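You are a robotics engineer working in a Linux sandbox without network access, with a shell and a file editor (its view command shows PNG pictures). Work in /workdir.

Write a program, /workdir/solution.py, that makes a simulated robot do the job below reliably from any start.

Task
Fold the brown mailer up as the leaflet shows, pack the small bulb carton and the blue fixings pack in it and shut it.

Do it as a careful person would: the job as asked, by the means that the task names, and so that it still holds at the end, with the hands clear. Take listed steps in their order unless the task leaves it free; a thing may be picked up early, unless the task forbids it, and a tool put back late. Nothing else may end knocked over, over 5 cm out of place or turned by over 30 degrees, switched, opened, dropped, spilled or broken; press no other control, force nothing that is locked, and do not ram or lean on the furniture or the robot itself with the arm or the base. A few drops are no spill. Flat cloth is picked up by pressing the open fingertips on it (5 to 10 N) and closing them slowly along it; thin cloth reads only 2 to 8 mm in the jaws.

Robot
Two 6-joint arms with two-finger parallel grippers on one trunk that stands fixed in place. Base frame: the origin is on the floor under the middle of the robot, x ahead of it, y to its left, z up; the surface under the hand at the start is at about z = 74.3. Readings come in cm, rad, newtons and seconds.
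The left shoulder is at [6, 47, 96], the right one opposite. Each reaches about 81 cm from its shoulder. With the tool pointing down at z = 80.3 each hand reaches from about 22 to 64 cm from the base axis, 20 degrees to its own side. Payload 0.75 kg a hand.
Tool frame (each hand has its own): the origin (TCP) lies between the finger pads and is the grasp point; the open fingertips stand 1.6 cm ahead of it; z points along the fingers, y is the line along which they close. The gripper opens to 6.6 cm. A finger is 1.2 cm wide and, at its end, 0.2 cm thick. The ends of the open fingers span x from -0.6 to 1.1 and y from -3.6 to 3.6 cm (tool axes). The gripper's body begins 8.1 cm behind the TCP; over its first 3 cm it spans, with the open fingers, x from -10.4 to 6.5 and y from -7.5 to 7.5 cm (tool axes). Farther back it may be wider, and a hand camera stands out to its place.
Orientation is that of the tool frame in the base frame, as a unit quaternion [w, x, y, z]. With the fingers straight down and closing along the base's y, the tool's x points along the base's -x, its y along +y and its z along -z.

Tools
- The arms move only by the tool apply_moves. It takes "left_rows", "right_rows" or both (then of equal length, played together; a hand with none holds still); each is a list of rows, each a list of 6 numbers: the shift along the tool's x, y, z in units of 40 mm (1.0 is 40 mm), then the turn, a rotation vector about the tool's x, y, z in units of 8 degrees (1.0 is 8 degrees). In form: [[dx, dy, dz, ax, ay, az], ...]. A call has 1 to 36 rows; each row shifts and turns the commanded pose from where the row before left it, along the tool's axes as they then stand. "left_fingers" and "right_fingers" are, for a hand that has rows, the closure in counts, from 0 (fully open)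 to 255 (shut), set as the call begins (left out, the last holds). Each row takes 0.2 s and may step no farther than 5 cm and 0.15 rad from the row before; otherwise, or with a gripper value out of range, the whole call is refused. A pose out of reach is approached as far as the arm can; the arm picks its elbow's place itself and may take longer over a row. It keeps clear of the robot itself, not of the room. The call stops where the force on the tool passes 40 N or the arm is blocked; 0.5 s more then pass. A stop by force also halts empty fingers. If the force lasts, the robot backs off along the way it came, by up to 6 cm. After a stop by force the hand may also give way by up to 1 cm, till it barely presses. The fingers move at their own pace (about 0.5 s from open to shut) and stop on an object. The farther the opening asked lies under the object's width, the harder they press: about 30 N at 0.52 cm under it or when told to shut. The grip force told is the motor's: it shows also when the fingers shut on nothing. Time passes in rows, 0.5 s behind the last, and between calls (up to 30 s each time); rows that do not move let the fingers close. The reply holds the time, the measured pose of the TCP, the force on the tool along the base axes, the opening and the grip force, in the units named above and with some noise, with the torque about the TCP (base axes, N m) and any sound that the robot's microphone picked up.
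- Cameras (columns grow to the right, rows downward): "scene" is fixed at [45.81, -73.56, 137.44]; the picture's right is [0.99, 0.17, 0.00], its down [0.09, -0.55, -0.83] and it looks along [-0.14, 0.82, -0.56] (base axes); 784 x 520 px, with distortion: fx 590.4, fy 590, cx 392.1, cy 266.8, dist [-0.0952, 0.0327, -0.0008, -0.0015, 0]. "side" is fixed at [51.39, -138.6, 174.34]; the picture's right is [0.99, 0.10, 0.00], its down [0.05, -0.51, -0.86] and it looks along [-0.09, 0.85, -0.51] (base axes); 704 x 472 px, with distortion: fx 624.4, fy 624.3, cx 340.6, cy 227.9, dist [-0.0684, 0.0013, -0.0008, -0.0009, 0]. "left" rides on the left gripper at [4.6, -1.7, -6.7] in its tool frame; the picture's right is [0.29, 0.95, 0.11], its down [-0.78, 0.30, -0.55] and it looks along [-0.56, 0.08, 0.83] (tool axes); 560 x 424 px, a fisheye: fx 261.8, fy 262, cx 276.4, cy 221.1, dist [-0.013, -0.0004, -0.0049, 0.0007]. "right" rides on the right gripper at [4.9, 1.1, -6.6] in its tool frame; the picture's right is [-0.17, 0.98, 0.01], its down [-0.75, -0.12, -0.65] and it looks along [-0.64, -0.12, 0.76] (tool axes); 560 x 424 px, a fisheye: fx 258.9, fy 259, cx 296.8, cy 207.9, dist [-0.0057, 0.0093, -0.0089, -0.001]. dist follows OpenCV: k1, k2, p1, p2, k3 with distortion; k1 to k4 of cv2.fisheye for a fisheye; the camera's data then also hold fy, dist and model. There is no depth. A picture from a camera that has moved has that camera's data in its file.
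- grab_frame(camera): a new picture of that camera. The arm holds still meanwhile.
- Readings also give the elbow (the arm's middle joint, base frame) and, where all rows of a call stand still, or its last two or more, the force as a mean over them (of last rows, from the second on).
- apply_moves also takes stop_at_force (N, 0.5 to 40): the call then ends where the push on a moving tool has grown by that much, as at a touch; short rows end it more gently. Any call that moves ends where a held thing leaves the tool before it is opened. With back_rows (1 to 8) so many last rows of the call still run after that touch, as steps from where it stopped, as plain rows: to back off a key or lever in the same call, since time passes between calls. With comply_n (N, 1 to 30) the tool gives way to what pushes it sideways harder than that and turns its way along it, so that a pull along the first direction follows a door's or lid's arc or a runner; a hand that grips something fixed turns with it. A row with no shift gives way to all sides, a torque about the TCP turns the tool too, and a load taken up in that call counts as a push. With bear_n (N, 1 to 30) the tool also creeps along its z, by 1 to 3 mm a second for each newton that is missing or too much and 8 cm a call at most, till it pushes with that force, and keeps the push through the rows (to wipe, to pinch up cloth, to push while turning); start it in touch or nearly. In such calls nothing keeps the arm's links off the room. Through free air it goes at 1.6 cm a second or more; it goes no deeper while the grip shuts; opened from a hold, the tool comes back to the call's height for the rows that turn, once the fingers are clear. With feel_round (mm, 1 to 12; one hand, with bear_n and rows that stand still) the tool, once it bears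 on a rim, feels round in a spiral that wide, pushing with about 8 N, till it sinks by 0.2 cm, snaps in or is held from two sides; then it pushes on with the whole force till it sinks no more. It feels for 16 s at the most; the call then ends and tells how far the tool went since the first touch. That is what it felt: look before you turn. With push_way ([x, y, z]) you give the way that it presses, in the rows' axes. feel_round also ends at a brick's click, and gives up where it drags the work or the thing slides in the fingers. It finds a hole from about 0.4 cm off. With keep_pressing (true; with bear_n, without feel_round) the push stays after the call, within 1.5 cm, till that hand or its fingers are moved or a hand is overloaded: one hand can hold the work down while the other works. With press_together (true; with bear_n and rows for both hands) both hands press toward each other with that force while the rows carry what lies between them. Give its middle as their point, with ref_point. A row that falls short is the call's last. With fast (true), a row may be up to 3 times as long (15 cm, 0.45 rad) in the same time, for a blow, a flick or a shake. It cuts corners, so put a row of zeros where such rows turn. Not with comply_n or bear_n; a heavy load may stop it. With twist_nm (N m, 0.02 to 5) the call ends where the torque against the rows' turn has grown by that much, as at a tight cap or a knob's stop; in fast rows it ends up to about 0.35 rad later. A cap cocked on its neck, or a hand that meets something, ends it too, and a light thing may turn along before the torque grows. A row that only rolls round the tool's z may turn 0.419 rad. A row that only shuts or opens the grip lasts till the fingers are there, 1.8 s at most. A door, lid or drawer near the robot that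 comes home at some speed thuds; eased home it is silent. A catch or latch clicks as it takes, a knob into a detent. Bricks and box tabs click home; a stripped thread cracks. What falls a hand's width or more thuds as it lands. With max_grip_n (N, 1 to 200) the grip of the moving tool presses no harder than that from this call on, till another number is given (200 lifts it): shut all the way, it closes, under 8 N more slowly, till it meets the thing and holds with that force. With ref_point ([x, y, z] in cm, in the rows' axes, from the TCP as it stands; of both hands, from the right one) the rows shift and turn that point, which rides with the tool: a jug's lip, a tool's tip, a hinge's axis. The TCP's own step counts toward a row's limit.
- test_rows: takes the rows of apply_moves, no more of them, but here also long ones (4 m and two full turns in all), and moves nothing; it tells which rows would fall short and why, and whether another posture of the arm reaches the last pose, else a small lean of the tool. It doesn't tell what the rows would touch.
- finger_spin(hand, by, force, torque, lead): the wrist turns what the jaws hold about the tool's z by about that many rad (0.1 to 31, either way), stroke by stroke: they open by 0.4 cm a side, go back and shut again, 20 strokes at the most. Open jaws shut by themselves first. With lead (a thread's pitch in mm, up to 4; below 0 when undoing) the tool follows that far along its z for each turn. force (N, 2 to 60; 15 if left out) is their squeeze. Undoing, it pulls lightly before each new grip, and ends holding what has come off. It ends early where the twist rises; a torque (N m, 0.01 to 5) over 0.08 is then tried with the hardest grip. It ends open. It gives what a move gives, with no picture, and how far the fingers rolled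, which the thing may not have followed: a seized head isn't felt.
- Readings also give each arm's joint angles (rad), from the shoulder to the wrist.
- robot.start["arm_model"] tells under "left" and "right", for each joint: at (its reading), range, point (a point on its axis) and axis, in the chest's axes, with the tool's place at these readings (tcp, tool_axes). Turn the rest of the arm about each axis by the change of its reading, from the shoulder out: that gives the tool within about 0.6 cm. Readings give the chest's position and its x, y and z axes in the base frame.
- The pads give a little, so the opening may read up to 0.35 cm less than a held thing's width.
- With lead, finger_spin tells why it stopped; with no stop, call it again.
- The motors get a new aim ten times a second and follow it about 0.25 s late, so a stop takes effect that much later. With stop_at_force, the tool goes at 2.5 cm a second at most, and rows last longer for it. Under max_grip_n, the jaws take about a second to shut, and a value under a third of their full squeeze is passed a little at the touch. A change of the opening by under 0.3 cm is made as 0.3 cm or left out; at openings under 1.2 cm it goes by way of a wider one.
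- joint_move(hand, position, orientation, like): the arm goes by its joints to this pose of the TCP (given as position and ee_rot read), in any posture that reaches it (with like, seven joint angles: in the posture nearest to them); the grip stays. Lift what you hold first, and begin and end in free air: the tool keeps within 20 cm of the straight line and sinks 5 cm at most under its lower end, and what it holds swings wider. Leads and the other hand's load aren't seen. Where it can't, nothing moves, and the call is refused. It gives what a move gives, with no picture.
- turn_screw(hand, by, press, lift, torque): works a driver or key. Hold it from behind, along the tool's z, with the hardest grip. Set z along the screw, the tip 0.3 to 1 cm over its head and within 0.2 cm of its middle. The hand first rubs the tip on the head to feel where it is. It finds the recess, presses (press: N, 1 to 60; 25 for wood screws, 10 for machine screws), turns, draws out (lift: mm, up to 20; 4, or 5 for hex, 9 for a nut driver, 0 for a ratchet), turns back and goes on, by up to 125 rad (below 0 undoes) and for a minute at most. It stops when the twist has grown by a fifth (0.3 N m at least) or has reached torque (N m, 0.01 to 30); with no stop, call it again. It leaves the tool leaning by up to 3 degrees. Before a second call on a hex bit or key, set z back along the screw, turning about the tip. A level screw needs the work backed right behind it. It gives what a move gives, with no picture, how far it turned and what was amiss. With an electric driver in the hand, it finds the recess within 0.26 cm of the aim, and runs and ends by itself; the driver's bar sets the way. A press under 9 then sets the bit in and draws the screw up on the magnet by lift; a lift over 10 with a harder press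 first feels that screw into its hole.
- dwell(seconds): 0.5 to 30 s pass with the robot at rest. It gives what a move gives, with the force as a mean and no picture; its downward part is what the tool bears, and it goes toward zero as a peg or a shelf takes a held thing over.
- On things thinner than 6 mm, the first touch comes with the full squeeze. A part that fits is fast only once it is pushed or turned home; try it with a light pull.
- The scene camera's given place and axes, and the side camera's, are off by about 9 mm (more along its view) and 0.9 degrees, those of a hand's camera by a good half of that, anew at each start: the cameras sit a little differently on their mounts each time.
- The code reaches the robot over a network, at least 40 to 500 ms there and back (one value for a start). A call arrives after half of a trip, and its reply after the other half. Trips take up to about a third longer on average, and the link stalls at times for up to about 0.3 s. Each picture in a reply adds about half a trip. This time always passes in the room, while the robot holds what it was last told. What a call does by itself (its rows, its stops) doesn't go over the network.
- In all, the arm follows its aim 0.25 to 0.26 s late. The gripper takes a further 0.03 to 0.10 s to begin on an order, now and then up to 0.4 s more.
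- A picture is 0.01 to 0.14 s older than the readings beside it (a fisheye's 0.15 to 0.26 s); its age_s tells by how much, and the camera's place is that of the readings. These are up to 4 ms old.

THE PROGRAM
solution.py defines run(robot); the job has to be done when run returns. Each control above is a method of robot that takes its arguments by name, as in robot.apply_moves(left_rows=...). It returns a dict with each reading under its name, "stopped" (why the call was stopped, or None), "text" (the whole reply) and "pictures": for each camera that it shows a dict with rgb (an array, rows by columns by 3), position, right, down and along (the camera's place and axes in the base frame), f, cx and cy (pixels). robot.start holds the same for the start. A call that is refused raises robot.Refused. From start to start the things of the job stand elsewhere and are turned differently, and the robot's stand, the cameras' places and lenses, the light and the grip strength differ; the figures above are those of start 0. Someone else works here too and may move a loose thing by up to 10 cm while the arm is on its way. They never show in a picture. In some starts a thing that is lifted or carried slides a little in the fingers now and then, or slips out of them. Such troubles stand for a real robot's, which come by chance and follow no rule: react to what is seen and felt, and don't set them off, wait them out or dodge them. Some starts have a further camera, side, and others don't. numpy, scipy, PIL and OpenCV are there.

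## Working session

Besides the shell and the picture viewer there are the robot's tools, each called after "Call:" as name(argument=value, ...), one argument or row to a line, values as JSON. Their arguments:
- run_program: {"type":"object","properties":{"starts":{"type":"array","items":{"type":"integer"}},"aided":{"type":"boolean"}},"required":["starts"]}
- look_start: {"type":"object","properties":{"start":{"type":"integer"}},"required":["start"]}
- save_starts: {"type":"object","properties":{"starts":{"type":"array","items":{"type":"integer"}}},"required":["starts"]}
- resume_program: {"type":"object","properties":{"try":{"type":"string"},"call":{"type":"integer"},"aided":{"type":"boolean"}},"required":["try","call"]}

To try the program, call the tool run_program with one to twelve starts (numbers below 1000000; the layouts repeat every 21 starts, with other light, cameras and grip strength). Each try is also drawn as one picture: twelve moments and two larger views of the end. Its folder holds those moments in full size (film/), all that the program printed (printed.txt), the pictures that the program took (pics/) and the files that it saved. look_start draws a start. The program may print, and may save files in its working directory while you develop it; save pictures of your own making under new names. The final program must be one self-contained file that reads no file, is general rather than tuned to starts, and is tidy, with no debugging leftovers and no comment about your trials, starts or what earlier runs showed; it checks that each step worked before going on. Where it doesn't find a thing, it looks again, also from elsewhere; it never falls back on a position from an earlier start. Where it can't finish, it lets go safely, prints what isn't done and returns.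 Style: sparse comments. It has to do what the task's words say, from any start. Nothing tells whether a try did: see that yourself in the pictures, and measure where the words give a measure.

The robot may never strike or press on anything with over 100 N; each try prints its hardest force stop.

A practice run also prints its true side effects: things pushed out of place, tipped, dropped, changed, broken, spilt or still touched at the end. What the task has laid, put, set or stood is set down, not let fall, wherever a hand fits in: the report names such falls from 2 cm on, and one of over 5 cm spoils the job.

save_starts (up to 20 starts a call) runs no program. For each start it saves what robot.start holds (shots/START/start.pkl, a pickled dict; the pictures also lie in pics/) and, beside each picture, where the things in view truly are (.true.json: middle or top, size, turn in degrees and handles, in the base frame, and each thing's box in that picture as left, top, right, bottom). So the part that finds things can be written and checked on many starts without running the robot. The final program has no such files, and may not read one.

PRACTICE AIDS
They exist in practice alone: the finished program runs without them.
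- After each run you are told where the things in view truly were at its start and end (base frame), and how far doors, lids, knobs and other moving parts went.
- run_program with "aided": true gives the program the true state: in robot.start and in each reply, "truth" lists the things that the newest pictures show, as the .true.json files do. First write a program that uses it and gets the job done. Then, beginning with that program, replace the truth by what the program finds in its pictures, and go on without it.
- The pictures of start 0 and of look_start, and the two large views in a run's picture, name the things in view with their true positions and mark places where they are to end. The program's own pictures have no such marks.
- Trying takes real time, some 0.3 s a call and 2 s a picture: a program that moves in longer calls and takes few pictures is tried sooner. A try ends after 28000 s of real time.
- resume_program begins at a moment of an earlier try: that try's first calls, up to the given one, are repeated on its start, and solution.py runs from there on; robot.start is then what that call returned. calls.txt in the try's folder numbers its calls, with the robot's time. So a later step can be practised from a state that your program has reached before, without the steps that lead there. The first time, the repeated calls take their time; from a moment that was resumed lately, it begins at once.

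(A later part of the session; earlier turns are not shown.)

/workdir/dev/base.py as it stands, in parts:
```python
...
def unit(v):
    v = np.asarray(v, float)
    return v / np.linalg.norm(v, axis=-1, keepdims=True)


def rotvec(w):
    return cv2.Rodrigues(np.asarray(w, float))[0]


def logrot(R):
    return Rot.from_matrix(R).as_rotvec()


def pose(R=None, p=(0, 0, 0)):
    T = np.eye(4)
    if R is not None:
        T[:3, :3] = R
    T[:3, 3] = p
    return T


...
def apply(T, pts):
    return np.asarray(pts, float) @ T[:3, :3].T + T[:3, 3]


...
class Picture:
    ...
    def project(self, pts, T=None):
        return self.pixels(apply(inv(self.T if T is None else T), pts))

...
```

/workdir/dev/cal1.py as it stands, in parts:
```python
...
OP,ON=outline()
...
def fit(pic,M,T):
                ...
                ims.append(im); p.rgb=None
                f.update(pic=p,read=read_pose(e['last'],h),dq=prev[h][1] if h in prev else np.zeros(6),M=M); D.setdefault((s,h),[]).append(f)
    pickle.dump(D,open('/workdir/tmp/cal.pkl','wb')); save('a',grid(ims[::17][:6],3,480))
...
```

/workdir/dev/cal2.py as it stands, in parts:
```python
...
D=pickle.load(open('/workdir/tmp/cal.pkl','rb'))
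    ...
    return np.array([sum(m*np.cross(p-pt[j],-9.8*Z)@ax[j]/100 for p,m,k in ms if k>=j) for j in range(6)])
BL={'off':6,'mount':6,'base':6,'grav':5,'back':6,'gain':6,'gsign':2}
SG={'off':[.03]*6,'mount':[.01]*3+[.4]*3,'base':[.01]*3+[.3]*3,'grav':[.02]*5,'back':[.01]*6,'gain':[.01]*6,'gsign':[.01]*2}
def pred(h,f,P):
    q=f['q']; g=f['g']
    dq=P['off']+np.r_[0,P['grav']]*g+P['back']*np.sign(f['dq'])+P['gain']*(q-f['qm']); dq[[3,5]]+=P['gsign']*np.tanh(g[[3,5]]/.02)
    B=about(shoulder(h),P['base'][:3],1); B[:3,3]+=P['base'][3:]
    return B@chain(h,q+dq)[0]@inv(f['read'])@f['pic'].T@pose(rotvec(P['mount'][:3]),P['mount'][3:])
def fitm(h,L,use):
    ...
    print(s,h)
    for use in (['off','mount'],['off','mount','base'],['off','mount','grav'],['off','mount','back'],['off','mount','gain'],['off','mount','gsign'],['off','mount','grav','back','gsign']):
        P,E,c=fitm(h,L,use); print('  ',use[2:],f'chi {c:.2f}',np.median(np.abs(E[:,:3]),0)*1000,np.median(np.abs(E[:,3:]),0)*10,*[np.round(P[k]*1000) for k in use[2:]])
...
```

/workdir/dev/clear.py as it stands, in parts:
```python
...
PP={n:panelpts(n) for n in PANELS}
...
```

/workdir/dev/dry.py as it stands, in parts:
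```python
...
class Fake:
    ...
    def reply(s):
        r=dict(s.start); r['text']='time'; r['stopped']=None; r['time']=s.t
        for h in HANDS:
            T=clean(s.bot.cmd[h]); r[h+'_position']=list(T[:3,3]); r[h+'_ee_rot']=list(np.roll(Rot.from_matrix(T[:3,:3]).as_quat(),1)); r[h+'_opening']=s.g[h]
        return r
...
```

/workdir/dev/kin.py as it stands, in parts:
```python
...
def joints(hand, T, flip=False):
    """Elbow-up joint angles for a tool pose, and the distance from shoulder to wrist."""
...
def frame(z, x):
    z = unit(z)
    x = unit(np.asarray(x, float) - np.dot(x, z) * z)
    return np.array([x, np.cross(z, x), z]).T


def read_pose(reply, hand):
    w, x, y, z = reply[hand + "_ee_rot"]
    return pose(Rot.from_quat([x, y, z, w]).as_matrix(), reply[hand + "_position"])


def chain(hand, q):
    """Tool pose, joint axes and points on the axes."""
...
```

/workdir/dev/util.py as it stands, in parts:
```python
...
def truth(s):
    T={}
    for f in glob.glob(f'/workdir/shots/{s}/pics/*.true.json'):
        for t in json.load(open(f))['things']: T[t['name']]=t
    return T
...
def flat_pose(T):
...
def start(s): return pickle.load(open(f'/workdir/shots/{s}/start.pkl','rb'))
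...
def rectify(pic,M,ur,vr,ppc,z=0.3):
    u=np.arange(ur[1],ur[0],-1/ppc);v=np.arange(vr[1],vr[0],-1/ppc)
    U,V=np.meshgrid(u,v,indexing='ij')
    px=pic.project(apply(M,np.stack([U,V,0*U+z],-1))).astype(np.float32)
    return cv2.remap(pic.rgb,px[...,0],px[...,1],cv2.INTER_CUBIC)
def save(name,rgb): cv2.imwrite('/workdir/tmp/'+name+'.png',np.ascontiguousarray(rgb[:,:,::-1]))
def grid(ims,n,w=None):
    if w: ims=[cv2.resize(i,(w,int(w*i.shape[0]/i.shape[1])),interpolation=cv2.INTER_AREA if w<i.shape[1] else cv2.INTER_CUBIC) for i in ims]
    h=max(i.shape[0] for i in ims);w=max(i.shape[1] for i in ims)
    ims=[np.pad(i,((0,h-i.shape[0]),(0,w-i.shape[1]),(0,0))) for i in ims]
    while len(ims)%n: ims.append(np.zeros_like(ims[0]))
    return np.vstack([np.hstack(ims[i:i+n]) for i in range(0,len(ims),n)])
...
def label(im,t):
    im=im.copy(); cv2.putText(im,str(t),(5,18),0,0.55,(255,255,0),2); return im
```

```bash
cd /workdir/dev; sed -i "s/f.update(pic=p,/f.update(qr=np.delete(e['last'][h+'_joint angles'],2),pic=p,/" cal1.py; python3 cal1.py >/dev/null; python3 - <<'E'
from cal2 import *
for h in HANDS:
  for f in D[6,h][:22 if h=='left' else 10]:
    q=joints(h,f['read'])[0]; m=inv(f['read'])@f['pic'].T
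    E=inv(f['read'])@f['T']@inv(m); Ew=logrot(f['T'][:3,:3]@f['pic'].T[:3,:3].T)
    print(f['qr'],np.abs(q-f['qr']).max().round(3),'tool',np.round(logrot(E[:3,:3])*1000),'world',np.round(Ew*1000),f['T'][:3,3]-f['pic'].T[:3,3])
E
```

```text
[0.69 0.26 1.99 0.13 0.79 1.14] 0.001 tool [ 37. -12.  26.] world [-25. -33. -23.] [-0.49 -0.27  0.73]
[0.69 0.03 2.22 0.48 0.65 0.29] 0.001 tool [ 16. -46.  20.] world [-18. -50.  -1.] [-0.17 -0.02  0.21]
[ 0.9   0.19  2.08 -0.14  0.65  0.29] 0.002 tool [ 28. -29.   2.] world [-39.  -5. -10.] [-0.65 -0.28  0.43]
[ 0.54  0.35  1.9   0.53  0.99 -0.53] 0.003 tool [-16. -56.  29.] world [-31. -57.  -2.] [-0.07 -0.03  0.18]
[ 0.86  0.22  2.15 -0.34  0.67  1.61] 0.005 tool [37. 19. 16.] world [-36.   1. -26.] [-0.91 -0.37  0.5 ]
[0.76 0.23 1.94 0.03 1.09 1.32] 0.003 tool [28. -1. 29.] world [-26. -14. -28.] [-0.53 -0.84  0.37]
[0.69 0.5  1.51 0.35 1.35 1.21] 0.002 tool [46.  7. 34.] world [-49. -25. -14.] [-0.19 -0.22  0.48]
[ 1.04  0.33  1.87 -0.51  1.02  1.8 ] 0.002 tool [17. 36. 28.] world [-21.  32. -31.] [-1.   -0.53  0.33]
[ 0.72  0.31  1.89 -0.04  0.68  0.7 ] 0.004 tool [ 17. -23.  24.] world [-13. -26. -23.] [-0.56 -0.19  0.46]
[0.58 0.43 1.48 0.04 1.34 0.41] 0.002 tool [ 47. -39.  36.] world [-57. -29. -31.] [-0.59 -0.32 -0.06]
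[ 0.75  0.33  1.81 -0.39  0.83  0.07] 0.002 tool [ 26. -27.  12.] world [-31.   5. -24.] [-0.62 -0.26  0.44]
[ 0.71  0.07  2.1  -0.18  0.6  -1.36] 0.002 tool [-33. -18.  19.] world [-26. -20. -27.] [-0.51 -0.31  0.45]
[ 0.6   0.31  1.85  0.49  0.75 -1.93] 0.002 tool [-54.   9.  34.] world [-24. -59. -11.] [-0.17  0.16  0.6 ]
[ 0.7   0.23  2.06  0.21  0.86 -1.25] 0.002 tool [-41. -41.  29.] world [-52. -33. -20.] [ 0.04 -0.44  0.33]
[ 0.86  0.45  1.83 -0.41  1.04 -1.22] 0.001 tool [-15. -51.  26.] world [-43.  32. -24.] [-0.62 -0.56  0.  ]
[ 0.72  0.38  1.98  0.53  0.56 -0.87] 0.002 tool [-29. -36.  20.] world [-22. -45.  -3.] [0.07 0.06 0.36]
[ 0.5   0.57  1.49  0.23  1.25 -1.13] 0.002 tool [-30. -49.  39.] world [-56. -34. -22.] [-0.13 -0.28  0.08]
[0.63 0.29 2.04 0.49 0.6  1.09] 0.004 tool [ 37. -15.  29.] world [-12. -46. -13.] [-0.18  0.11  0.57]
[ 1.02  0.27  1.78 -0.45  1.23  1.35] 0.002 tool [29. 44. 33.] world [-26.  49. -29.] [-0.64 -0.79  0.49]
[0.68 0.46 1.7  0.19 0.72 1.02] 0.003 tool [ 27. -19.  39.] world [-10. -39. -31.] [-0.76  0.07  0.45]
[ 0.87  0.47  1.71 -0.33  1.    0.45] 0.002 tool [ 35. -20.  27.] world [-34.   9. -33.] [-0.61 -0.38  0.25]
[0.72 0.35 1.88 0.29 0.84 0.77] 0.001 tool [ 26. -18.  35.] world [-23. -30. -27.] [-0.18 -0.19  0.49]
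[ 0.82  0.57  1.36  0.44  1.32 -0.35] 0.003 tool [ -5. -14. -10.] world [17. -5.  3.] [ 0.19  0.13 -0.63]
[ 0.69  0.58  1.24  0.35  1.46 -0.28] 0.002 tool [ -8. -12. -13.] world [18. -3.  7.] [ 0.12  0.16 -0.67]
[ 0.82  0.62  1.43  0.46  1.19 -0.1 ] 0.002 tool [ -7. -10.  -9.] world [14. -5.  4.] [ 0.18  0.06 -0.62]
[ 0.95  0.42  1.82 -0.44  0.7   0.19] 0.005 tool [-13.  -1.   2.] world [ 7. 11.  1.] [ 0.42 -0.03 -0.47]
[0.71 0.28 1.79 0.45 0.86 0.24] 0.001 tool [ -6. -18. -13.] world [ 10. -20.   4.] [ 0.11 -0.02 -0.84]
[0.87 0.54 1.43 0.24 1.36 0.87] 0.002 tool [-16.   6. -11.] world [19.  5.  6.] [-0.2  -0.13 -0.49]
[ 0.82  0.5   1.45  0.3   1.27 -0.97] 0.002 tool [  4. -19. -13.] world [22. -3.  8.] [ 0.23  0.35 -0.78]
[0.63 0.47 1.78 0.78 0.71 0.43] 0.002 tool [-4. -8. -7.] world [  1. -11.   1.] [-0.11  0.12 -0.63]
[ 0.98  0.4   1.65 -0.34  0.97  1.56] 0.002 tool [-4. 11. -6.] world [6. 9. 8.] [-0.3  -0.07 -0.68]
[ 1.11  0.3   1.85 -0.55  0.73  1.76] 0.004 tool [13. 12. -7.] world [-12.  15.   4.] [-0.01 -0.01 -0.68]
```

```bash
cd /workdir/dev; python3 - <<'E'
s=open('cal2.py').read()
s=s.replace("'gsign':2}","'gsign':2,'wrot':3,'wtr':3,'dh':30,'rot5':3,'rot3':3}").replace("'gsign':[.01]*2}","'gsign':[.03]*2,'wrot':[.03]*3,'wtr':[.5]*3,'dh':([.02]*3+[.2]*3)*5,'rot5':[.03]*3,'rot3':[.03]*3}")
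s=s.replace("    return B@chain(h,q+dq)[0]@inv","""    T,ax,pt=chain(h,q+dq)
    for j in range(4,-1,-1):
        A=pose(frame(ax[j],ax[j+1] if j!=1 else pt[2]-pt[1]),pt[j+1]); d=P['dh'][6*j:6*j+6].copy()
        if j==4: d[:3]+=P['rot5']
        if j==2: d[:3]+=P['rot3']
        if d.any(): T=A@pose(rotvec(d[:3]),d[3:])@inv(A)@T
    T=pose(rotvec(P['wrot'])@T[:3,:3],T[:3,3]+P['wtr'])
    return B@T@inv""")
s=s.replace("for use in (['off','mount'],['off','mount','base'],['off','mount','grav'],['off','mount','back'],['off','mount','gain'],['off','mount','gsign'],['off','mount','grav','back','gsign']):","for use in [['off','mount']+a.split(',') for a in sys.argv[1:]]:")
open('cal2.py','w').write(s)
E
time python3 cal2.py wrot wrot,wtr dh
```

```text
6 left
   ['wrot'] chi 19.78 [6.37 3.34 6.45] [1.09 0.62 0.55] [ -1. -12.  17.]
   ['wrot', 'wtr'] chi 16.10 [5.28 3.22 5.1 ] [0.92 0.8  0.61] [11.  2.  7.] [-981.   39. -619.]
   ['dh'] chi 14.27 [5.42 2.78 6.29] [0.97 0.86 0.36] [   3.   -7.   -6. -541.   34.  267.   23.   11.   -3. -603.   18. -540.    7.  -22.   -2.  266.    1. -546.   -9.  -24.    7.  -67.   77.  254.  -22.  -17.   -9.  212.   23.  -61.]
   off [-12.   7.  -6.  15. -19. -49.] mount [-5.  1.  7.] [-0.06  0.49 -0.8 ]
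6 right
   ['wrot'] chi 4.62 [2.55 2.28 1.99] [0.74 0.66 0.51] [-5. -2. -1.]
   ['wrot', 'wtr'] chi 4.34 [2.53 2.38 1.9 ] [0.69 0.58 0.51] [-9.  1.  6.] [-365.  223. -279.]
   ['dh'] chi 4.45 [2.09 2.93 1.92] [0.87 0.61 0.41] [   1.    2.   -0.   95. -433.  -66.   -9.    0.    0. -122.    4.   95.    4.   -5.   -1. -121.    5.   95.   -2.   -3.    4.    4.   19. -120.   -7.   -4.   -2.  137.   32.    3.]
   off [ -0.   3.   0.  10.  -4. -16.] mount [-4. -3. -2.] [-0.36 -0.15  0.15]
18 left
   ['wrot'] chi 15.97 [4.58 3.06 5.85] [0.63 0.61 0.94] [  7. -14.  12.]
   ['wrot', 'wtr'] chi 14.71 [3.63 2.87 5.24] [1.17 0.82 0.65] [15. -6.  4.] [-533.  -73. -560.]
   ['dh'] chi 13.16 [4.87 3.54 5.02] [0.63 0.67 0.75] [   2.   12.   -4. -438.  256. -181.   16.   10.   -0. -761.    7. -437.    0.  -23.   -3.   82.   -9. -444.   -4.  -19.    0.  -73.  203.   72.  -12.  -15.   -4.  193.   96.  -72.]
   off [ -9.   4.  -1.   1.  -9. -28.] mount [-0.  7.  6.] [ 0.09 -0.18 -1.32]
18 right
   ['wrot'] chi 2.82 [1.69 1.79 1.12] [0.82 0.5  0.31] [-6. -3. -1.]
   ['wrot', 'wtr'] chi 2.36 [1.69 1.75 1.03] [0.47 0.44 0.31] [-7. -0.  8.] [-279.  469. -309.]
   ['dh'] chi 2.54 [2.21 1.66 1.28] [0.63 0.34 0.32] [   3.    6.    3.  228. -288.  -71.   -6.   -3.   -4.  -87.   22.  228.  -10.  -14.    2.  -34.  -17.  228.   -2.   -7.  -10.    4. -102.  -31.   15.   -7.   -2. -147.   28.    4.]
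   off [  8.   7.  -8. -22.  -3.  33.] mount [-6. -3.  0.] [ 0.64  0.37 -0.46]
real	0m15.208s
user	0m17.920s
sys	0m0.044s
```

```bash
cd /workdir/dev; python3 - <<'E'
from exp import *
ims=[]
for s in (1,4,9):
  st=start(s)
  for h in HANDS:
    p=Picture(st['pictures'][h]); T=read_pose(st,h); print(s,h,(inv(T)@p.T)[:3,3],st[h+'_opening'])
    for y in (-3.3,3.3):
        x,yy=p.project(apply(T,[.45,y*1.1,.5])); k=3
        im=cv2.warpAffine(p.rgb,np.array([[k,0,160-k*x],[0,k,160-k*yy]]),(320,320),flags=cv2.INTER_CUBIC)
        ims.append((255*(im/255.)**.6).astype(np.uint8))
save('a',grid(ims,4))
E
```

```text
1 left [ 5.07 -2.1  -6.66] 6.6
1 right [ 4.91  0.71 -6.55] 6.6
4 left [ 5.37 -1.3  -6.55] 6.6
4 right [ 5.19  1.59 -6.67] 6.6
9 left [ 4.94 -1.62 -6.44] 6.59
9 right [ 5.24  0.81 -6.56] 6.59
```

View /workdir/tmp/a.png

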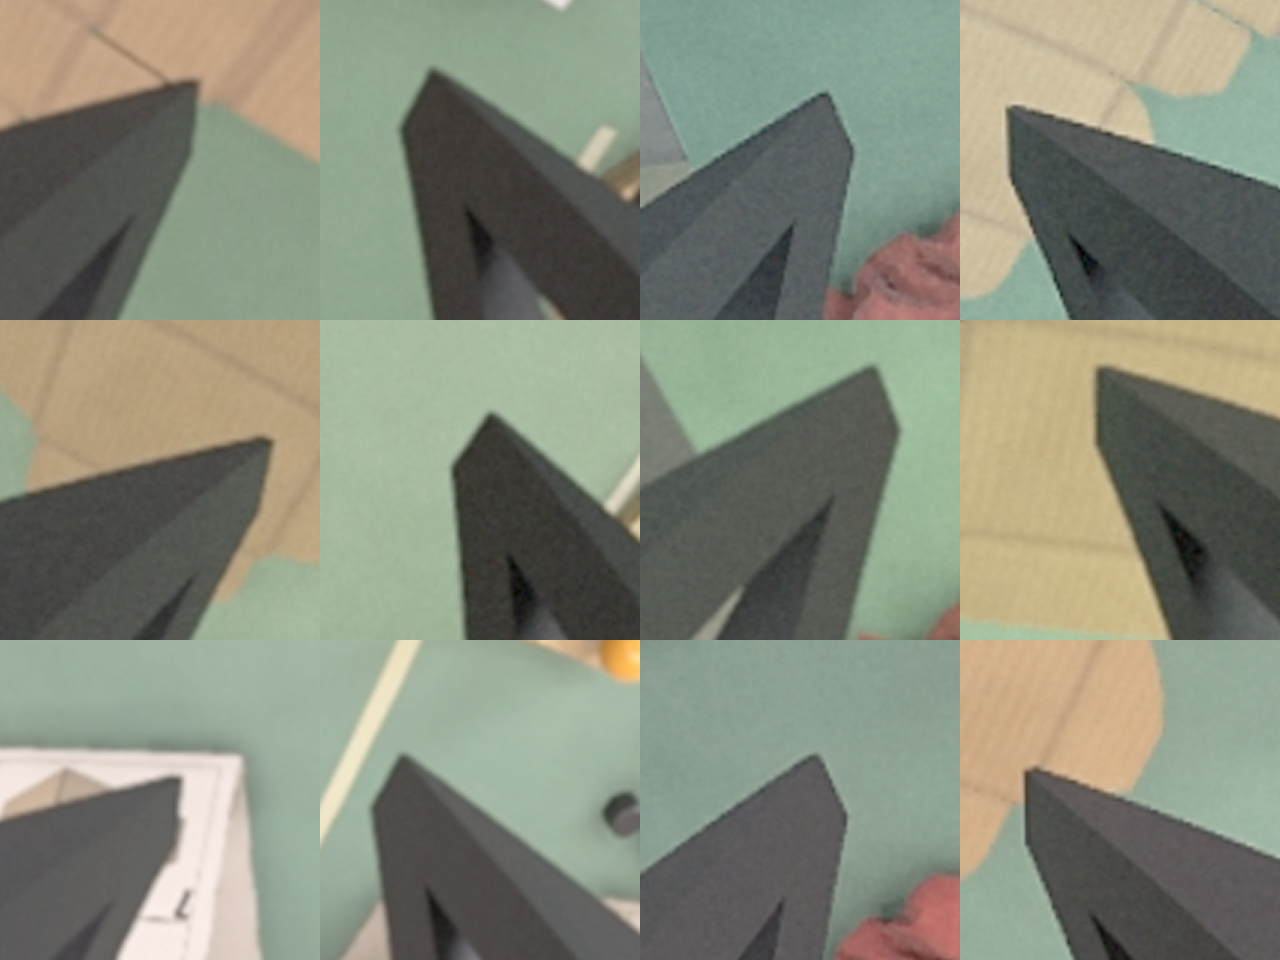

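```bash
cd /workdir/dev; cat > fing.py <<'E'
from exp import *
from scipy.ndimage import map_coordinates
from scipy.optimize import least_squares
def fpts(g,G):
    x1,x0,zt,th,xa,ya,xc,yc=G[:8]; P=[];D=[];S=[]
    for s in (1,-1):
        for a,b,ts in (((xa,ya,zt-3),(x1,th,zt),np.linspace(0,.92,14)),((x1,0,zt),(x0,0,zt),np.linspace(.2,.8,6)),((x0,0,zt),(xc,yc,zt-3),np.linspace(.08,1,14))):
            a,b=[np.array([p[0],s*(g/2+p[1]),p[2]]) for p in (a,b)]
            P+=[a+(b-a)*t for t in ts]; D+=[s*unit(b-a)]*len(ts)
    return np.array(P),np.array(D)
def fmatch(p,L,C,g,G,R):
    P,D=fpts(g,G); px=p.project(P,C); d=p.project(P+.02*D,C)-px; n=unit(np.c_[-d[:,1],d[:,0]])
    s=np.arange(-R-2,R+2.1,.5); S=px[:,None]+n[:,None]*s[None,:,None]; A=map_coordinates(L,[S[...,1],S[...,0]],order=1)
    gr=A[:,6:-2]-A[:,2:-6]; k=(gr/(A[:,:-8]+15)).argmax(1); i=np.arange(len(k))
    seg=A[i[:,None],k[:,None]+np.arange(9)]; fr=(seg[:,-1:]-seg)/(seg[:,-1:]-seg[:,:1]+1e-6)
    return px+n*(s[k]+.5*(np.clip(fr,0,1).sum(1)-.5))[:,None],n,gr[i,k]>12
def mount(x): return pose(rotvec(x[:3]*.006),x[3:]*.3)
if __name__=='__main__':
    G=np.array([1.05,-.15,1.6,.15,1.35,1.4,-1.5,.4]); items=[]
    for s in range(20):
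        st=start(s)
        for h in HANDS:
            p=Picture(st['pictures'][h]); items.append(dict(p=p,L=cv2.GaussianBlur(p.rgb.astype(np.float32).max(2),(0,0),.6),C=inv(read_pose(st,h))@p.T,x=np.zeros(6),g=st[h+'_opening'],k=(s,h)))
    def r1(it,G,x): return np.r_[((it['p'].project(fpts(it['g'],G)[0],it['C']@mount(x))-it['px'])*it['n']).sum(1)*it['ok']]
    for R in (30,20,10,5,3,3,3):
        for it in items:
            it['px'],it['n'],it['ok']=fmatch(it['p'],it['L'],it['C']@mount(it['x']),it['g'],G,R)
            it['x']=least_squares(lambda x:np.r_[r1(it,G,x),x],it['x'],loss='cauchy',f_scale=R/5).x
        if R<=10:
          for _ in range(2):
            H=np.eye(8)*1;b=np.zeros(8)
            for it in items:
                f=lambda z:r1(it,G+z[:8],it['x']+z[8:]); r=f(np.zeros(14)); J=np.array([(f(e*1e-4)-r)/1e-4 for e in np.eye(14)]).T; w=1/(1+r*r)
                A=J.T@(J*w[:,None]); c=J.T@(w*r); A[8:,8:]+=np.eye(6); c[8:]+=it['x']; K=np.linalg.solve(A[8:,8:],np.c_[A[8:,:8],c[8:]]); it['K']=K
                H+=A[:8,:8]-A[:8,8:]@K[:,:8]; b+=c[:8]-A[:8,8:]@K[:,8]
            d=-np.linalg.solve(H,b); G=G+d
            for it in items: it['x']=it['x']-it['K'][:,8]-it['K'][:,:8]@d
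          print(G)
    X_=np.array([it['x'] for it in items]); print(X_.mean(0),X_.std(0),np.abs(X_).max(0))
    print(np.array([np.sqrt(np.median(r1(it,G,it['x'])**2)) for it in items]))
    for it in items:
        if it['k'][0] in (6,18,7): print(it['k'],it['x'][:3]*6,it['x'][3:]*.3)
E
time python3 fing.py
```

```text
[ 0.77 -0.22  1.7   0.18  1.39  1.44 -1.25  0.26]
[ 0.77 -0.21  1.69  0.18  1.39  1.44 -1.26  0.28]
[ 0.77 -0.21  1.69  0.18  1.39  1.44 -1.25  0.28]
[ 0.77 -0.21  1.69  0.18  1.39  1.44 -1.25  0.28]
[ 0.77 -0.21  1.69  0.18  1.39  1.45 -1.25  0.28]
[-0.03  0.2   0.33  0.3  -0.05  0.01] [0.46 0.31 0.77 1.16 0.85 1.72] [1.17 0.82 1.67 2.29 1.47 4.34]
[0.09 0.11 0.12 0.1  0.11 0.08 0.08 0.19 0.1  0.1  0.1  0.09 0.12 0.12 0.09 0.08 0.11 0.07 0.17 0.1  0.08 0.09 0.1  0.08 0.05 0.07 0.11 0.09 0.09 0.11 0.12 0.16 0.07 0.09 0.08 0.1  0.06 0.1  0.07
 0.11]
(6, 'left') [-1.32  1.19 -0.61] [-0.02  0.28 -0.26]
(6, 'right') [ 0.63  0.97 -3.73] [-0.43 -0.35  0.58]
(7, 'left') [0.7  4.89 3.39] [ 0.55 -0.22 -1.3 ]
(7, 'right') [-1.09  2.85  8.76] [0.69 0.18 1.12]
(18, 'left') [0.66 1.58 3.63] [ 0.14 -0.31 -1.  ]
(18, 'right') [-1.81  2.25  3.67] [ 0.58  0.42 -0.36]
real	0m5.628s
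user	0m5.706s
sys	0m0.084s
```

```bash
cd /workdir/dev; python3 - <<'E'
from cal1 import *
import clear
P=np.vstack(list(clear.PP.values())); R=[]; ims=[]
for s in range(20):
    st=start(s); M=flat_pose(truth(s)); row=[]
    for c in ('left','right','scene'):
        p=Picture(st['pictures'][c])
        if c!='scene':
            f=fit(p,M,p.T)
            if f: p.T=f['T']
        def col(Q):
            px=np.round(p.project(apply(M,Q))).astype(int); ok=(px>=0).all(1)&(px[:,0]<p.rgb.shape[1])&(px[:,1]<p.rgb.shape[0]); v=p.rgb[px[ok,1],px[ok,0]].astype(float)+4
            v=v[v.max(1)>.6*np.percentile(v.max(1),90)]
            return np.median(np.c_[np.log(v[:,0]/v[:,1]),np.log(v[:,1]/v[:,2]),v.max(1)/255],0)
        row.append(np.r_[col(P),col(OP+ON*2)])
    R.append(row)
R=np.array(R)
for i,c in enumerate(('left','right','scene')): print(c,'\n',np.percentile(R[:,i],[0,10,50,90,100],axis=0),'diff',np.percentile(R[:,i,0]-R[:,i,3],[0,50,100]))
for s in range(20):
    st=start(s); M=flat_pose(truth(s)); acc=0;wt=1e-12
    for c in HANDS:
        p=Picture(st['pictures'][c]); f=fit(p,M,p.T)
        if f: p.T=f['T']
        im=rectify(p,pose(None,[0,0,M[2,3]]),(10,80),(-45,45),3.5,0).astype(float)
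        V=np.arange(45,-45,-1/3.5)[None,:im.shape[1]]; w=np.exp(-((V-p.T[1,3])/14)**2)*((im.max(2)>75)+1e-4); acc=acc+im*w[...,None]; wt=wt+w
    im=(acc/wt[...,None]).astype(np.uint8)
    for x in (20,30,60,70): cv2.line(im,(130,int((80-x)*3.5)),(185,int((80-x)*3.5)),(255,0,0),1)
    ims.append(label(im,f'{s} {M[0,3]:.0f},{M[1,3]:.0f}'))
save('a',grid(ims,5))
E
```

```text
left 
 [[ 0.12  0.23  0.49 -0.32  0.1   0.39]
 [ 0.18  0.27  0.5  -0.3   0.14  0.42]
 [ 0.22  0.34  0.57 -0.19  0.22  0.49]
 [ 0.31  0.41  0.67 -0.15  0.26  0.61]
 [ 0.39  0.47  0.69 -0.04  0.33  0.68]] diff [0.34 0.44 0.58]
right 
 [[ 0.1   0.25  0.45 -0.38  0.15  0.44]
 [ 0.15  0.26  0.57 -0.31  0.16  0.46]
 [ 0.23  0.37  0.62 -0.21  0.21  0.52]
 [ 0.27  0.44  0.67 -0.16  0.3   0.63]
 [ 0.3   0.45  0.68 -0.15  0.32  0.65]] diff [0.37 0.43 0.57]
scene 
 [[ 0.18  0.16  0.51 -0.34  0.09  0.42]
 [ 0.19  0.26  0.56 -0.27  0.1   0.44]
 [ 0.27  0.34  0.59 -0.18  0.21  0.48]
 [ 0.31  0.41  0.67 -0.11  0.33  0.57]
 [ 0.33  0.49  0.68  0.28  0.44  0.58]] diff [0.02 0.43 0.53]
```

View /workdir/tmp/a.png

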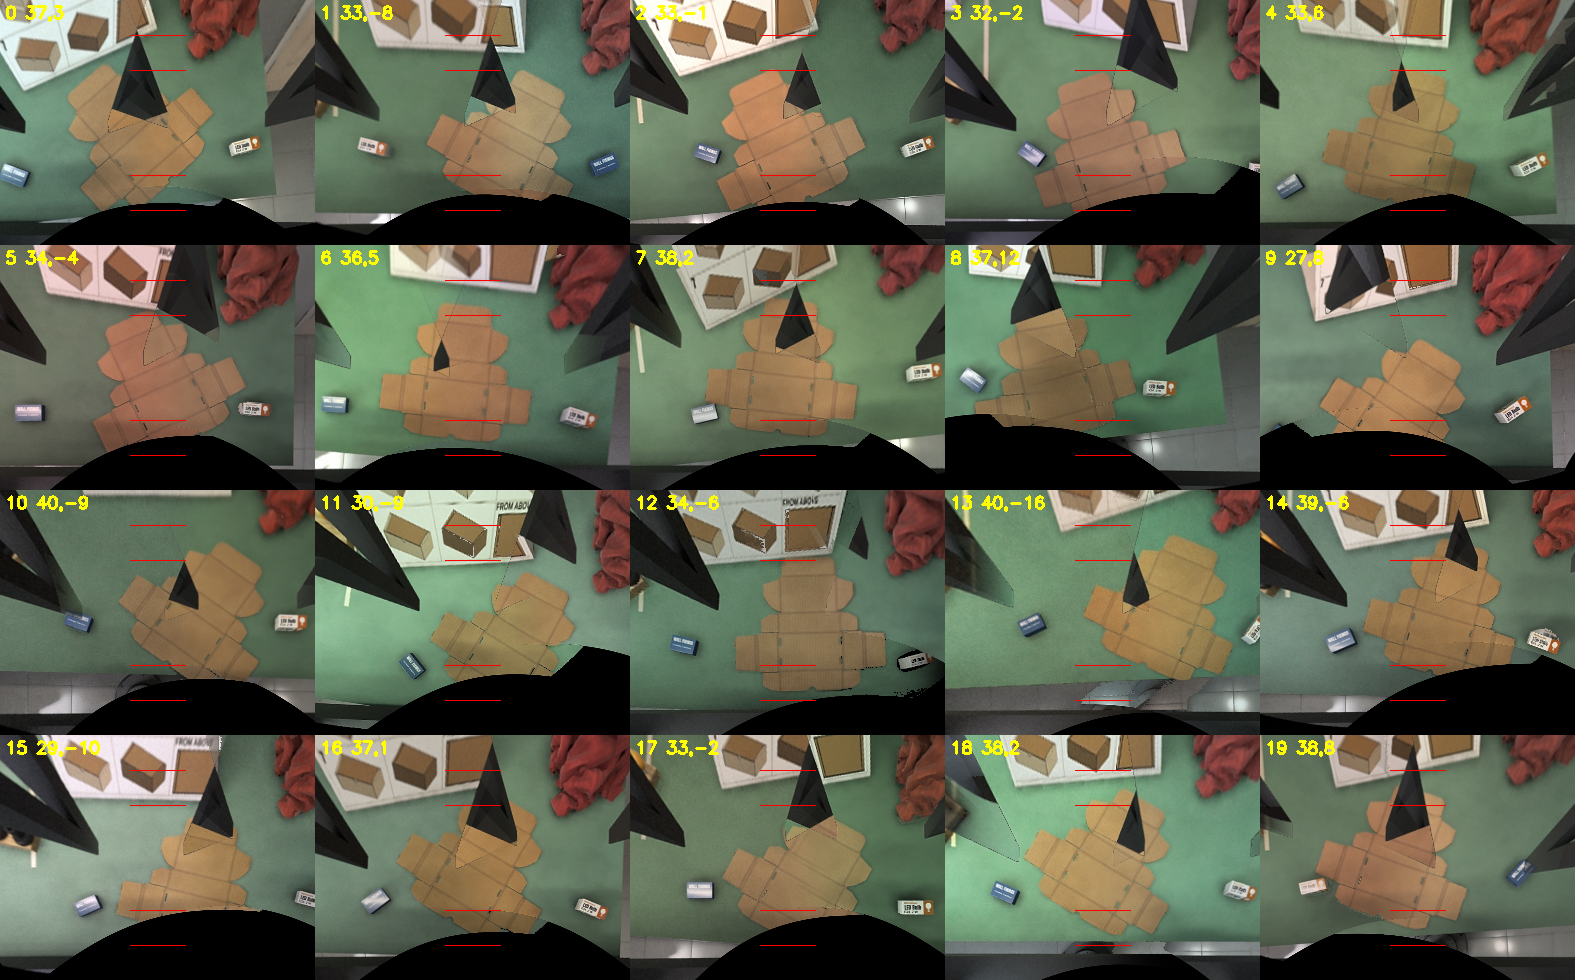

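```bash
mkdir -p /workdir/src; cd /workdir/src
cat > 00_base.py <<'E'
"""Fold the brown mailer, pack the bulb carton and the fixings pack, and shut it.

Lengths are in cm. The mailer's frame has its origin on the table under the middle of the
base, u towards the lid, v to the left. A hand's pose is that of the point between its
fingertips. Moves are written for the right side and mirrored for the left.
"""
import cv2
import numpy as np
from scipy.ndimage import map_coordinates
from scipy.optimize import least_squares
from scipy.spatial.transform import Rotation

X, Y, Z = np.eye(3)
SIDE = {"left": 1.0, "right": -1.0}
OTHER = {"left": "right", "right": "left"}
MIRROR = np.diag([1.0, -1.0, 1.0, 1.0])
rad, deg = np.radians, np.degrees


class Stuck(Exception):
    """A step that could not be done."""


def unit(v):
    v = np.asarray(v, float)
    return v / np.maximum(np.linalg.norm(v, axis=-1, keepdims=True), 1e-12)


def rotation(w):
    return cv2.Rodrigues(np.asarray(w, float))[0]


def turn_between(A, B):
    return Rotation.from_matrix(A[:3, :3].T @ B[:3, :3]).as_rotvec()


def pose(R=None, p=(0, 0, 0)):
    T = np.eye(4)
    if R is not None:
        T[:3, :3] = R
    T[:3, 3] = p
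    return T


def shifted(T, by):
    return pose(T[:3, :3], T[:3, 3] + by)


def inv(T):
    return pose(T[:3, :3].T, -T[:3, :3].T @ T[:3, 3])


def apply(T, points):
    return np.asarray(points, float) @ T[:3, :3].T + T[:3, 3]


def about(point, axis, angle):
    R = rotation(np.asarray(axis, float) * angle)
    return pose(R, np.asarray(point, float) - R @ point)


def flat_pose(x, y, z, yaw):
    return pose(rotation(Z * yaw), (x, y, z))


def blend(A, B, t):
    return pose(A[:3, :3] @ rotation(t * turn_between(A, B)), (1 - t) * A[:3, 3] + t * B[:3, 3])


def axes_from(z, x):
    z = unit(z)
    x = unit(np.asarray(x, float) - np.dot(x, z) * z)
    return np.array([x, np.cross(z, x), z]).T


def tool(lean_u, lean_v, heading):
    """Axes of a tool that points down, its x at a heading, then tipped towards +u and +v."""
    h = rad(heading)
    return rotation(rad([lean_v, -lean_u, 0])) @ axes_from(-Z, (np.cos(h), np.sin(h), 0))


def sided(hand, T):
    return T if hand == "right" else MIRROR @ T @ MIRROR
E
cat > 10_arm.py <<'E'
# Arms

UPPER_ARM, FOREARM, CRANK = 30.59, 30.0, 0.1956
TIP = np.array([0.36, 0.0, 1.6])
WRIST_TO_TIP = TIP + 20.0 * Z
JOINT_STIFFNESS = np.array([62.0, 240.0, 250.0, 100.0, 140.0, 12.0])
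WIDE = 6.6
PLATFORM = np.array([(-40, 17), (-70, 70), (79.3, 83.3)], float)
BODY = np.array([[(-3.2, 1.6), (-7.5, 7.5), (-10.5, -7.2)],
                 [(-11, -3), (-2.3, 2.3), (-13.5, -8.5)],
                 [(2, 6.6), (-1.5, 3.2), (-9.3, -6.2)],
                 [(-3, 2.5), (-2.5, 2.5), (-23, -10)]]) - TIP[:, None]


def shoulder(hand):
    return np.array([6.0, 47.0 * SIDE[hand], 96.0])


def chain(hand, q):
    """Hand pose, joint axes and points on those axes."""
    m = -SIDE[hand]
    R0 = rotation(Z * m * q[0])
    elbow = shoulder(hand) + R0 @ rotation(Y * (q[1] + CRANK)) @ Z * UPPER_ARM
    R1 = R0 @ rotation(Y * (q[1] + q[2]))
    wrist = elbow + R1[:, 2] * FOREARM
    R2 = R1 @ rotation(Z * m * q[3])
    R = R2 @ rotation(Y * q[4]) @ rotation(Z * m * q[5])
    axes = np.array([m * Z, R0[:, 1], R0[:, 1], m * R1[:, 2], R2[:, 1], m * R[:, 2]])
    points = np.array([shoulder(hand), shoulder(hand), elbow, wrist, wrist, wrist])
    return pose(R, wrist + R @ WRIST_TO_TIP), axes, points


def joints(hand, T):
    w = apply(T, -WRIST_TO_TIP) - shoulder(hand)
    d = np.clip(np.linalg.norm(w), 5.0, UPPER_ARM + FOREARM - 1e-3)
    waist = np.arctan2(w[1], w[0])
    lean = np.arctan2(np.hypot(w[0], w[1]), w[2])
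    excess = UPPER_ARM ** 2 - FOREARM ** 2
    upper = lean - np.arccos((d * d + excess) / (2 * UPPER_ARM * d)) - CRANK
    fore = lean + np.arccos((d * d - excess) / (2 * FOREARM * d))
    R = (rotation(Z * waist) @ rotation(Y * fore)).T @ T[:3, :3]
    m = -SIDE[hand]
    return np.array([m * waist, upper, fore - upper, m * np.arctan2(R[1, 2], R[0, 2]),
                     np.arccos(np.clip(R[2, 2], -1, 1)), m * np.arctan2(R[2, 1], -R[2, 0])])


def joint_room(q):
    """Least distance in rad from a joint's end, a straight elbow or a straight wrist."""
    return min(1.15 - q[1], q[2] - 0.55, 2.75 - q[2], 2.9 - abs(q[3]), q[4] - 0.2, 2.0 - q[4],
               2.92 - abs(q[5]))


def finger_section(back):
    """Extent (x from, x to, y from, y to) of a finger, so far behind its tip."""
    return (np.interp(back, [0, 3, 6.6], [-0.5, -1.55, -3.4]),
            np.interp(back, [0, 3, 4.7, 6.6], [0.5, 1.1, 1.45, 2.0]),
            np.interp(back, [0, 3, 8.8], [0, 0.28, 1.1]),
            np.interp(back, [0, 3, 5, 6.7], [0.2, 1.45, 2.2, 2.6]))


def finger_points(opening, pitch=0.5):
    back = np.arange(0, 8.8, pitch)
    x0, x1, y0, y1 = finger_section(back)
    return np.vstack([np.c_[x, s * (opening / 2 + y), -back]
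                      for s in (1, -1) for x in (x0, x1) for y in (y0, y1)])


def box_points(box):
    grid = np.stack(np.meshgrid(*[np.linspace(a, b, int((b - a) / 2) + 2) for a, b in box]), -1)
    grid = grid.reshape(-1, 3)
    return grid[((grid == box[:, 0]) | (grid == box[:, 1])).sum(1) >= 2]


BODY_POINTS = np.vstack([box_points(box) for box in BODY])


def hand_points(hand, T, opening):
    return apply(T, np.vstack([BODY_POINTS * [1, -SIDE[hand], 1], finger_points(opening, 1.5)]))


def outside(excess):
    return np.linalg.norm(np.maximum(excess, 0), axis=-1) + np.minimum(excess.max(-1), 0)


def box_distance(points, box):
    return outside(np.maximum(box[..., 0] - points, points - box[..., 1]))


def body_distance(hand, T, points):
    local = apply(inv(T), points) * [1, -SIDE[hand], 1]
    return box_distance(local[:, None], BODY).min()


def finger_distance(T, opening, points):
    x, y, z = apply(inv(T), points).T
    y = np.abs(y) - opening / 2
    x0, x1, y0, y1 = finger_section(-z)
    return outside(np.c_[np.maximum(x0 - x, x - x1) * 0.95, np.maximum(y0 - y, (y - y1) * 0.92),
                         np.maximum(z, -z - 8.8)]).min()


class Arm:
    """One arm: its calibration, and the rows that make its soft joints follow a path."""

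    def __init__(self, hand, reply):
        self.hand = hand
        self.offset = np.zeros(6)
        self.drag = np.zeros(6)
        self.read(reply)
        self.width = self.opening
        self.mount = None
        self.resync()

    def read(self, reply):
        self.q = np.delete(np.asarray(reply[self.hand + "_joint angles"], float), 2)
        self.opening = reply[self.hand + "_opening"]
        self.felt = np.asarray(reply[self.hand + "_contact_force"], float)

    @property
    def pose(self):
        return chain(self.hand, self.q + self.offset)[0]

    def resync(self):
        self.goal, self.push = self.pose, np.zeros(3)
        self.sent = self.command(self.goal, self.push)

    def command(self, T, push):
        """The TCP pose to ask for so that the hand rests at T and pushes with that force."""
        q = joints(self.hand, T)
        _, axes, points = chain(self.hand, q)
        reach = 0.6 * np.sin(q[1] + 0.2) + 0.4 * np.sin(q[1] + q[2]) - 0.75
        sag = np.array([0, 17 + 28 * reach, 6, 0, 0, 0]) / 1000
        friction = np.array([2, 13 + 12 * reach, 7.5, 3, 4, 3]) / 1000
        strain = np.cross(axes, T[:3, 3] - points) @ push / 100 / JOINT_STIFFNESS
        aim = q - self.offset - sag + self.drag * friction + strain
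        return chain(self.hand, aim)[0] @ pose(None, -TIP)

    def row(self, T, push):
        moved = joints(self.hand, T) - joints(self.hand, self.goal)
        self.drag = np.clip(self.drag + moved / 0.005, -1, 1)
        self.goal, self.push = T, push
        aim = self.command(T, push)
        shift, turn = apply(inv(self.sent), aim[:3, 3]), turn_between(self.sent, aim)
        part = 1 / max(1.0, np.linalg.norm(shift) / 4.9, np.linalg.norm(turn) / 0.148)
        self.sent = self.sent @ pose(rotation(turn * part), shift * part)
        return [float(v) for v in np.r_[shift / 4, turn / rad(8)] * part]
E
cat > 20_model.py <<'E'
# The mailer

CARD = 0.3


def blank_panels():
    """name: (parent, point on the crease, crease axis, outline), as the blank lies flat."""
    def both(half):
        return half + [(u, -v) for u, v in half[::-1]]

    notch = [(-11.15 + 0.95 * np.sin(a), 0.95 * np.cos(a)) for a in rad([0, 35, 70])]
    tuck = [(26.83, 5.4), (26.7, 6.3), (26.1, 7.2), (25, 7.6), (21.71, 7.75)]
    ear = [(5.65, 8.99), (10.95, 8.99), (10.8, 11.3), (9.3, 13.75), (6.1, 13.75), (5.65, 13.2)]
    wing = [(11.4, 8.2), (20.85, 8.2), (19.25, 12.92), (15.85, 12.92), (13.9, 11.7), (13, 11.05),
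            (12.1, 10), (11.55, 9)]
    outer = [(-5.55, 9.33), (5.55, 9.33), (5.55, 15.14), (-5.55, 15.14)]
    top = [(-5.15, 15.14), (5.15, 15.14), (5.15, 15.82), (-5.15, 15.82)]
    inner = [(-5.15, 15.82), (5.15, 15.82), (4.87, 21.25), (-4.87, 21.25)]
    panels = {
        "base": (None, None, None, both([(5.4, 9.33), (-5.4, 9.33)])),
        "front": ("base", (-5.4, 0), Y, both([(-5.4, 8.99), (-11.15, 8.99)] + notch)),
        "back": ("base", (5.4, 0), -Y, both([(11.22, 8.99), (5.4, 8.99)])),
        "lid": ("back", (11.22, 0), -Y, both([(21.71, 8.2), (11.22, 8.2)])),
        "tuck": ("lid", (21.71, 0), -Y, both(tuck)),
    }
    for side, s in SIDE.items():
        for name, parent, outline in (
                ("back ear", "back", ear), ("front ear", "front", [(-u, v) for u, v in ear[::-1]]),
                ("wing", "lid", wing), ("outer", "base", outer),
                ("top", side + " outer", top), ("inner", side + " top", inner)):
            crease = (0, s * min(v for _, v in outline))
            panels[f"{side} {name}"] = (parent, crease, s * X, [(u, s * v) for u, v in outline][::int(s)])
    return panels


PANELS = blank_panels()
CREASES = list(PANELS)[1:]
OUTLINES = {name: np.array(panel[3], float) for name, panel in PANELS.items()}


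def fold(angles):
    """Pose of each panel in the mailer's frame, for crease angles in degrees."""
    frames = {"base": np.eye(4)}
    for name in CREASES:
        parent, point, axis, _ = PANELS[name]
        frames[name] = frames[parent] @ about([*point, CARD / 2], axis, rad(angles.get(name, 0.0)))
    return frames


def depth_in(name, point):
    return cv2.pointPolygonTest(OUTLINES[name].astype(np.float32), (float(point[0]), float(point[1])), True)


def rim(name, pitch):
    """Points along a panel's outline, and the outward directions there."""
    points, normals = [], []
    for a, b in zip(OUTLINES[name], np.roll(OUTLINES[name], -1, 0)):
        count = int(np.linalg.norm(b - a) / pitch + 0.5)
        along = unit(b - a)
        points += [[*(a + (b - a) * (k + 0.5) / count), CARD / 2] for k in range(count)]
        normals += [[along[1], -along[0], 0]] * count
    return np.array(points), np.array(normals)


def face(name, pitch):
    low, high = OUTLINES[name].min(0), OUTLINES[name].max(0)
    us, vs = [np.linspace(a, b, int((b - a) / pitch) + 3)[1:-1] for a, b in zip(low, high)]
    return np.array([(u, v, CARD / 2) for u in us for v in vs if depth_in(name, (u, v)) > 0.2])


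SURFACE = {name: np.vstack([np.c_[outline, np.full(len(outline), CARD / 2)], rim(name, 0.8)[0], face(name, 1.6)])
           for name, outline in OUTLINES.items()}


def card_points(angles, skip=()):
    frames = fold(angles)
    return np.vstack([apply(frames[name], SURFACE[name]) for name in PANELS if name not in skip])
E
cat > /workdir/dev/build <<'E'
#!/bin/bash
cd /workdir; python3 - <<'P'
import glob
open('/workdir/dev/lib.py','w').write('\n\n'.join(open(f).read() for f in sorted(glob.glob('/workdir/src/*.py'))))
P
E
chmod +x /workdir/dev/build; /workdir/dev/build; cd /workdir/dev
cat > pick_cal.py <<'E'
from lib import *
np.set_printoptions(precision=2,suppress=True,linewidth=200)
rng=np.random.default_rng(0); h='right'
OP=[];ON=[]
for n in PANELS:
    for p,d in zip(*rim(n,1.5)):
        if all(depth_in(m,p+d*.6)<-.35 for m in PANELS): OP.append(p);ON.append(d)
OP=np.array(OP);ON=np.array(ON)
C=pose(np.array([[-0.17,.98,.01],[-.75,-.12,-.65],[-.64,-.12,.76]]).T,np.array([4.9,1.1,-6.6])-TIP)
blanks=[flat_pose(*b) for b in ((37,12,74,.15),(40,-16,74,-.35),(27,8,74,-.55),(33,-1,74,.4),(30,-9,74,-.55),(37,3,74,.7))]
def tw(A,B): return np.r_[turn_between(A,B),apply(inv(A),B[:3,3])]
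def rel(q,M,x,cam):
    T=inv(M@flat_pose(*x[12:16]))@chain(h,q+x[:6])[0]
    return T@pose(rotation(x[6:9]),x[9:12])@C if cam else T
def jac(q,M,cam):
    T=rel(q,M,np.zeros(16),cam); return np.array([tw(T,rel(q,M,e*1e-5,cam))/1e-5 for e in np.eye(16)]).T
def info(q,M):
    T=inv(M)@chain(h,q)[0]@C; Q=apply(inv(T),OP); t=np.cross(Z,ON)@T[:3,:3]; r=np.linalg.norm(Q,axis=1); d=Q/r[:,None]
    ok=(d[:,2]>.55)&(d[:,1]>-.68)&((d[:,1]<-.05)|(np.abs(d[:,0])<.3)&(d[:,1]<.65))
    if ok.sum()<25: return np.zeros((16,16))
    n=unit(np.cross(d,t))[ok]; J=np.c_[np.cross(Q[ok],n),n]/r[ok,None]*260/.5
    Cv=np.linalg.inv(J.T@J+1e-6*np.eye(6))+np.diag([.0025]*3+[.06]*3)**2; K=jac(q,M,1); return K.T@np.linalg.solve(Cv,K)
cand=[]
while len(cand)<500:
    c=(rng.integers(28,48),rng.integers(-24,-6),rng.integers(7,18),5*rng.integers(-7,7),5*rng.integers(-5,11),10*rng.integers(-18,18))
    T=pose(tool(*c[3:]),(c[0],c[1],74.2+c[2])); q=joints(h,T); P=hand_points(h,T,6.6)
    if joint_room(q)<.15 or P[:,1].max()>-3.5 or P[:,2].min()<81 or P[:,0].max()>54 or box_distance(P,PLATFORM).min()<3: continue
    I=[info(q,M) for M in blanks]
    if min(np.abs(i).sum() for i in I)>0: cand.append((c,q,I))
work=[]
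while len(work)<40:
    T=pose(tool(rng.uniform(-15,30),rng.uniform(0,50),rng.uniform(-180,180)),(rng.uniform(25,46),rng.uniform(-22,5),rng.uniform(74,80))); q=joints(h,T)
    if joint_room(q)>0: work.append(q)
WJ=[sum((lambda J:J.T@J)(jac(q,M,0)[3:]) for q in work)/len(work) for M in blanks]
P0=np.diag(1/np.array([.03]*6+[.006]*3+[.03]*3+[10]*3+[1])**2)
cost=lambda S:np.mean([np.trace(np.linalg.solve(P0+sum(cand[i][2][b] for i in S),WJ[b])) for b in range(len(blanks))])**.5
S=[]
for k in range(7): S.append(min(range(len(cand)),key=lambda i:cost(S+[i])+(i in S))); print(round(cost(S),3))
for k in range(7): S[k]=min(range(len(cand)),key=lambda i:cost(S[:k]+[i]+S[k+1:])+(i in S[:k]+S[k+1:]))
print(cost(S))
for i in sorted(S,key=lambda i:cand[i][1][3]): print(tuple(map(int,cand[i][0])),cand[i][1])
E
time python3 pick_cal.py
```

```text
0.652
0.185
0.121
0.097
0.081
0.074
0.069
0.06812035251823904
(28, -19, 11, 30, 15, -50) [ 1.12  0.    2.43 -1.02  0.41 -0.25]
(29, -10, 10, 25, 5, 140) [ 1.19  0.3   1.96 -0.58  0.71  2.3 ]
(47, -14, 11, 10, -10, -30) [ 0.78  0.69  1.19 -0.26  1.27 -1.75]
(37, -23, 10, -20, 35, -160) [ 0.3   0.43  1.88  0.77  1.15 -0.49]
(37, -20, 9, -30, 50, -60) [ 0.28  0.61  1.81  1.01  1.32 -2.4 ]
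(41, -8, 13, -25, 50, 70) [0.49 0.68 1.48 1.07 1.24 1.89]
(38, -7, 13, 25, 50, 80) [0.78 0.32 2.15 2.36 0.39 0.27]
real	0m14.341s
user	0m14.174s
sys	0m0.174s
```

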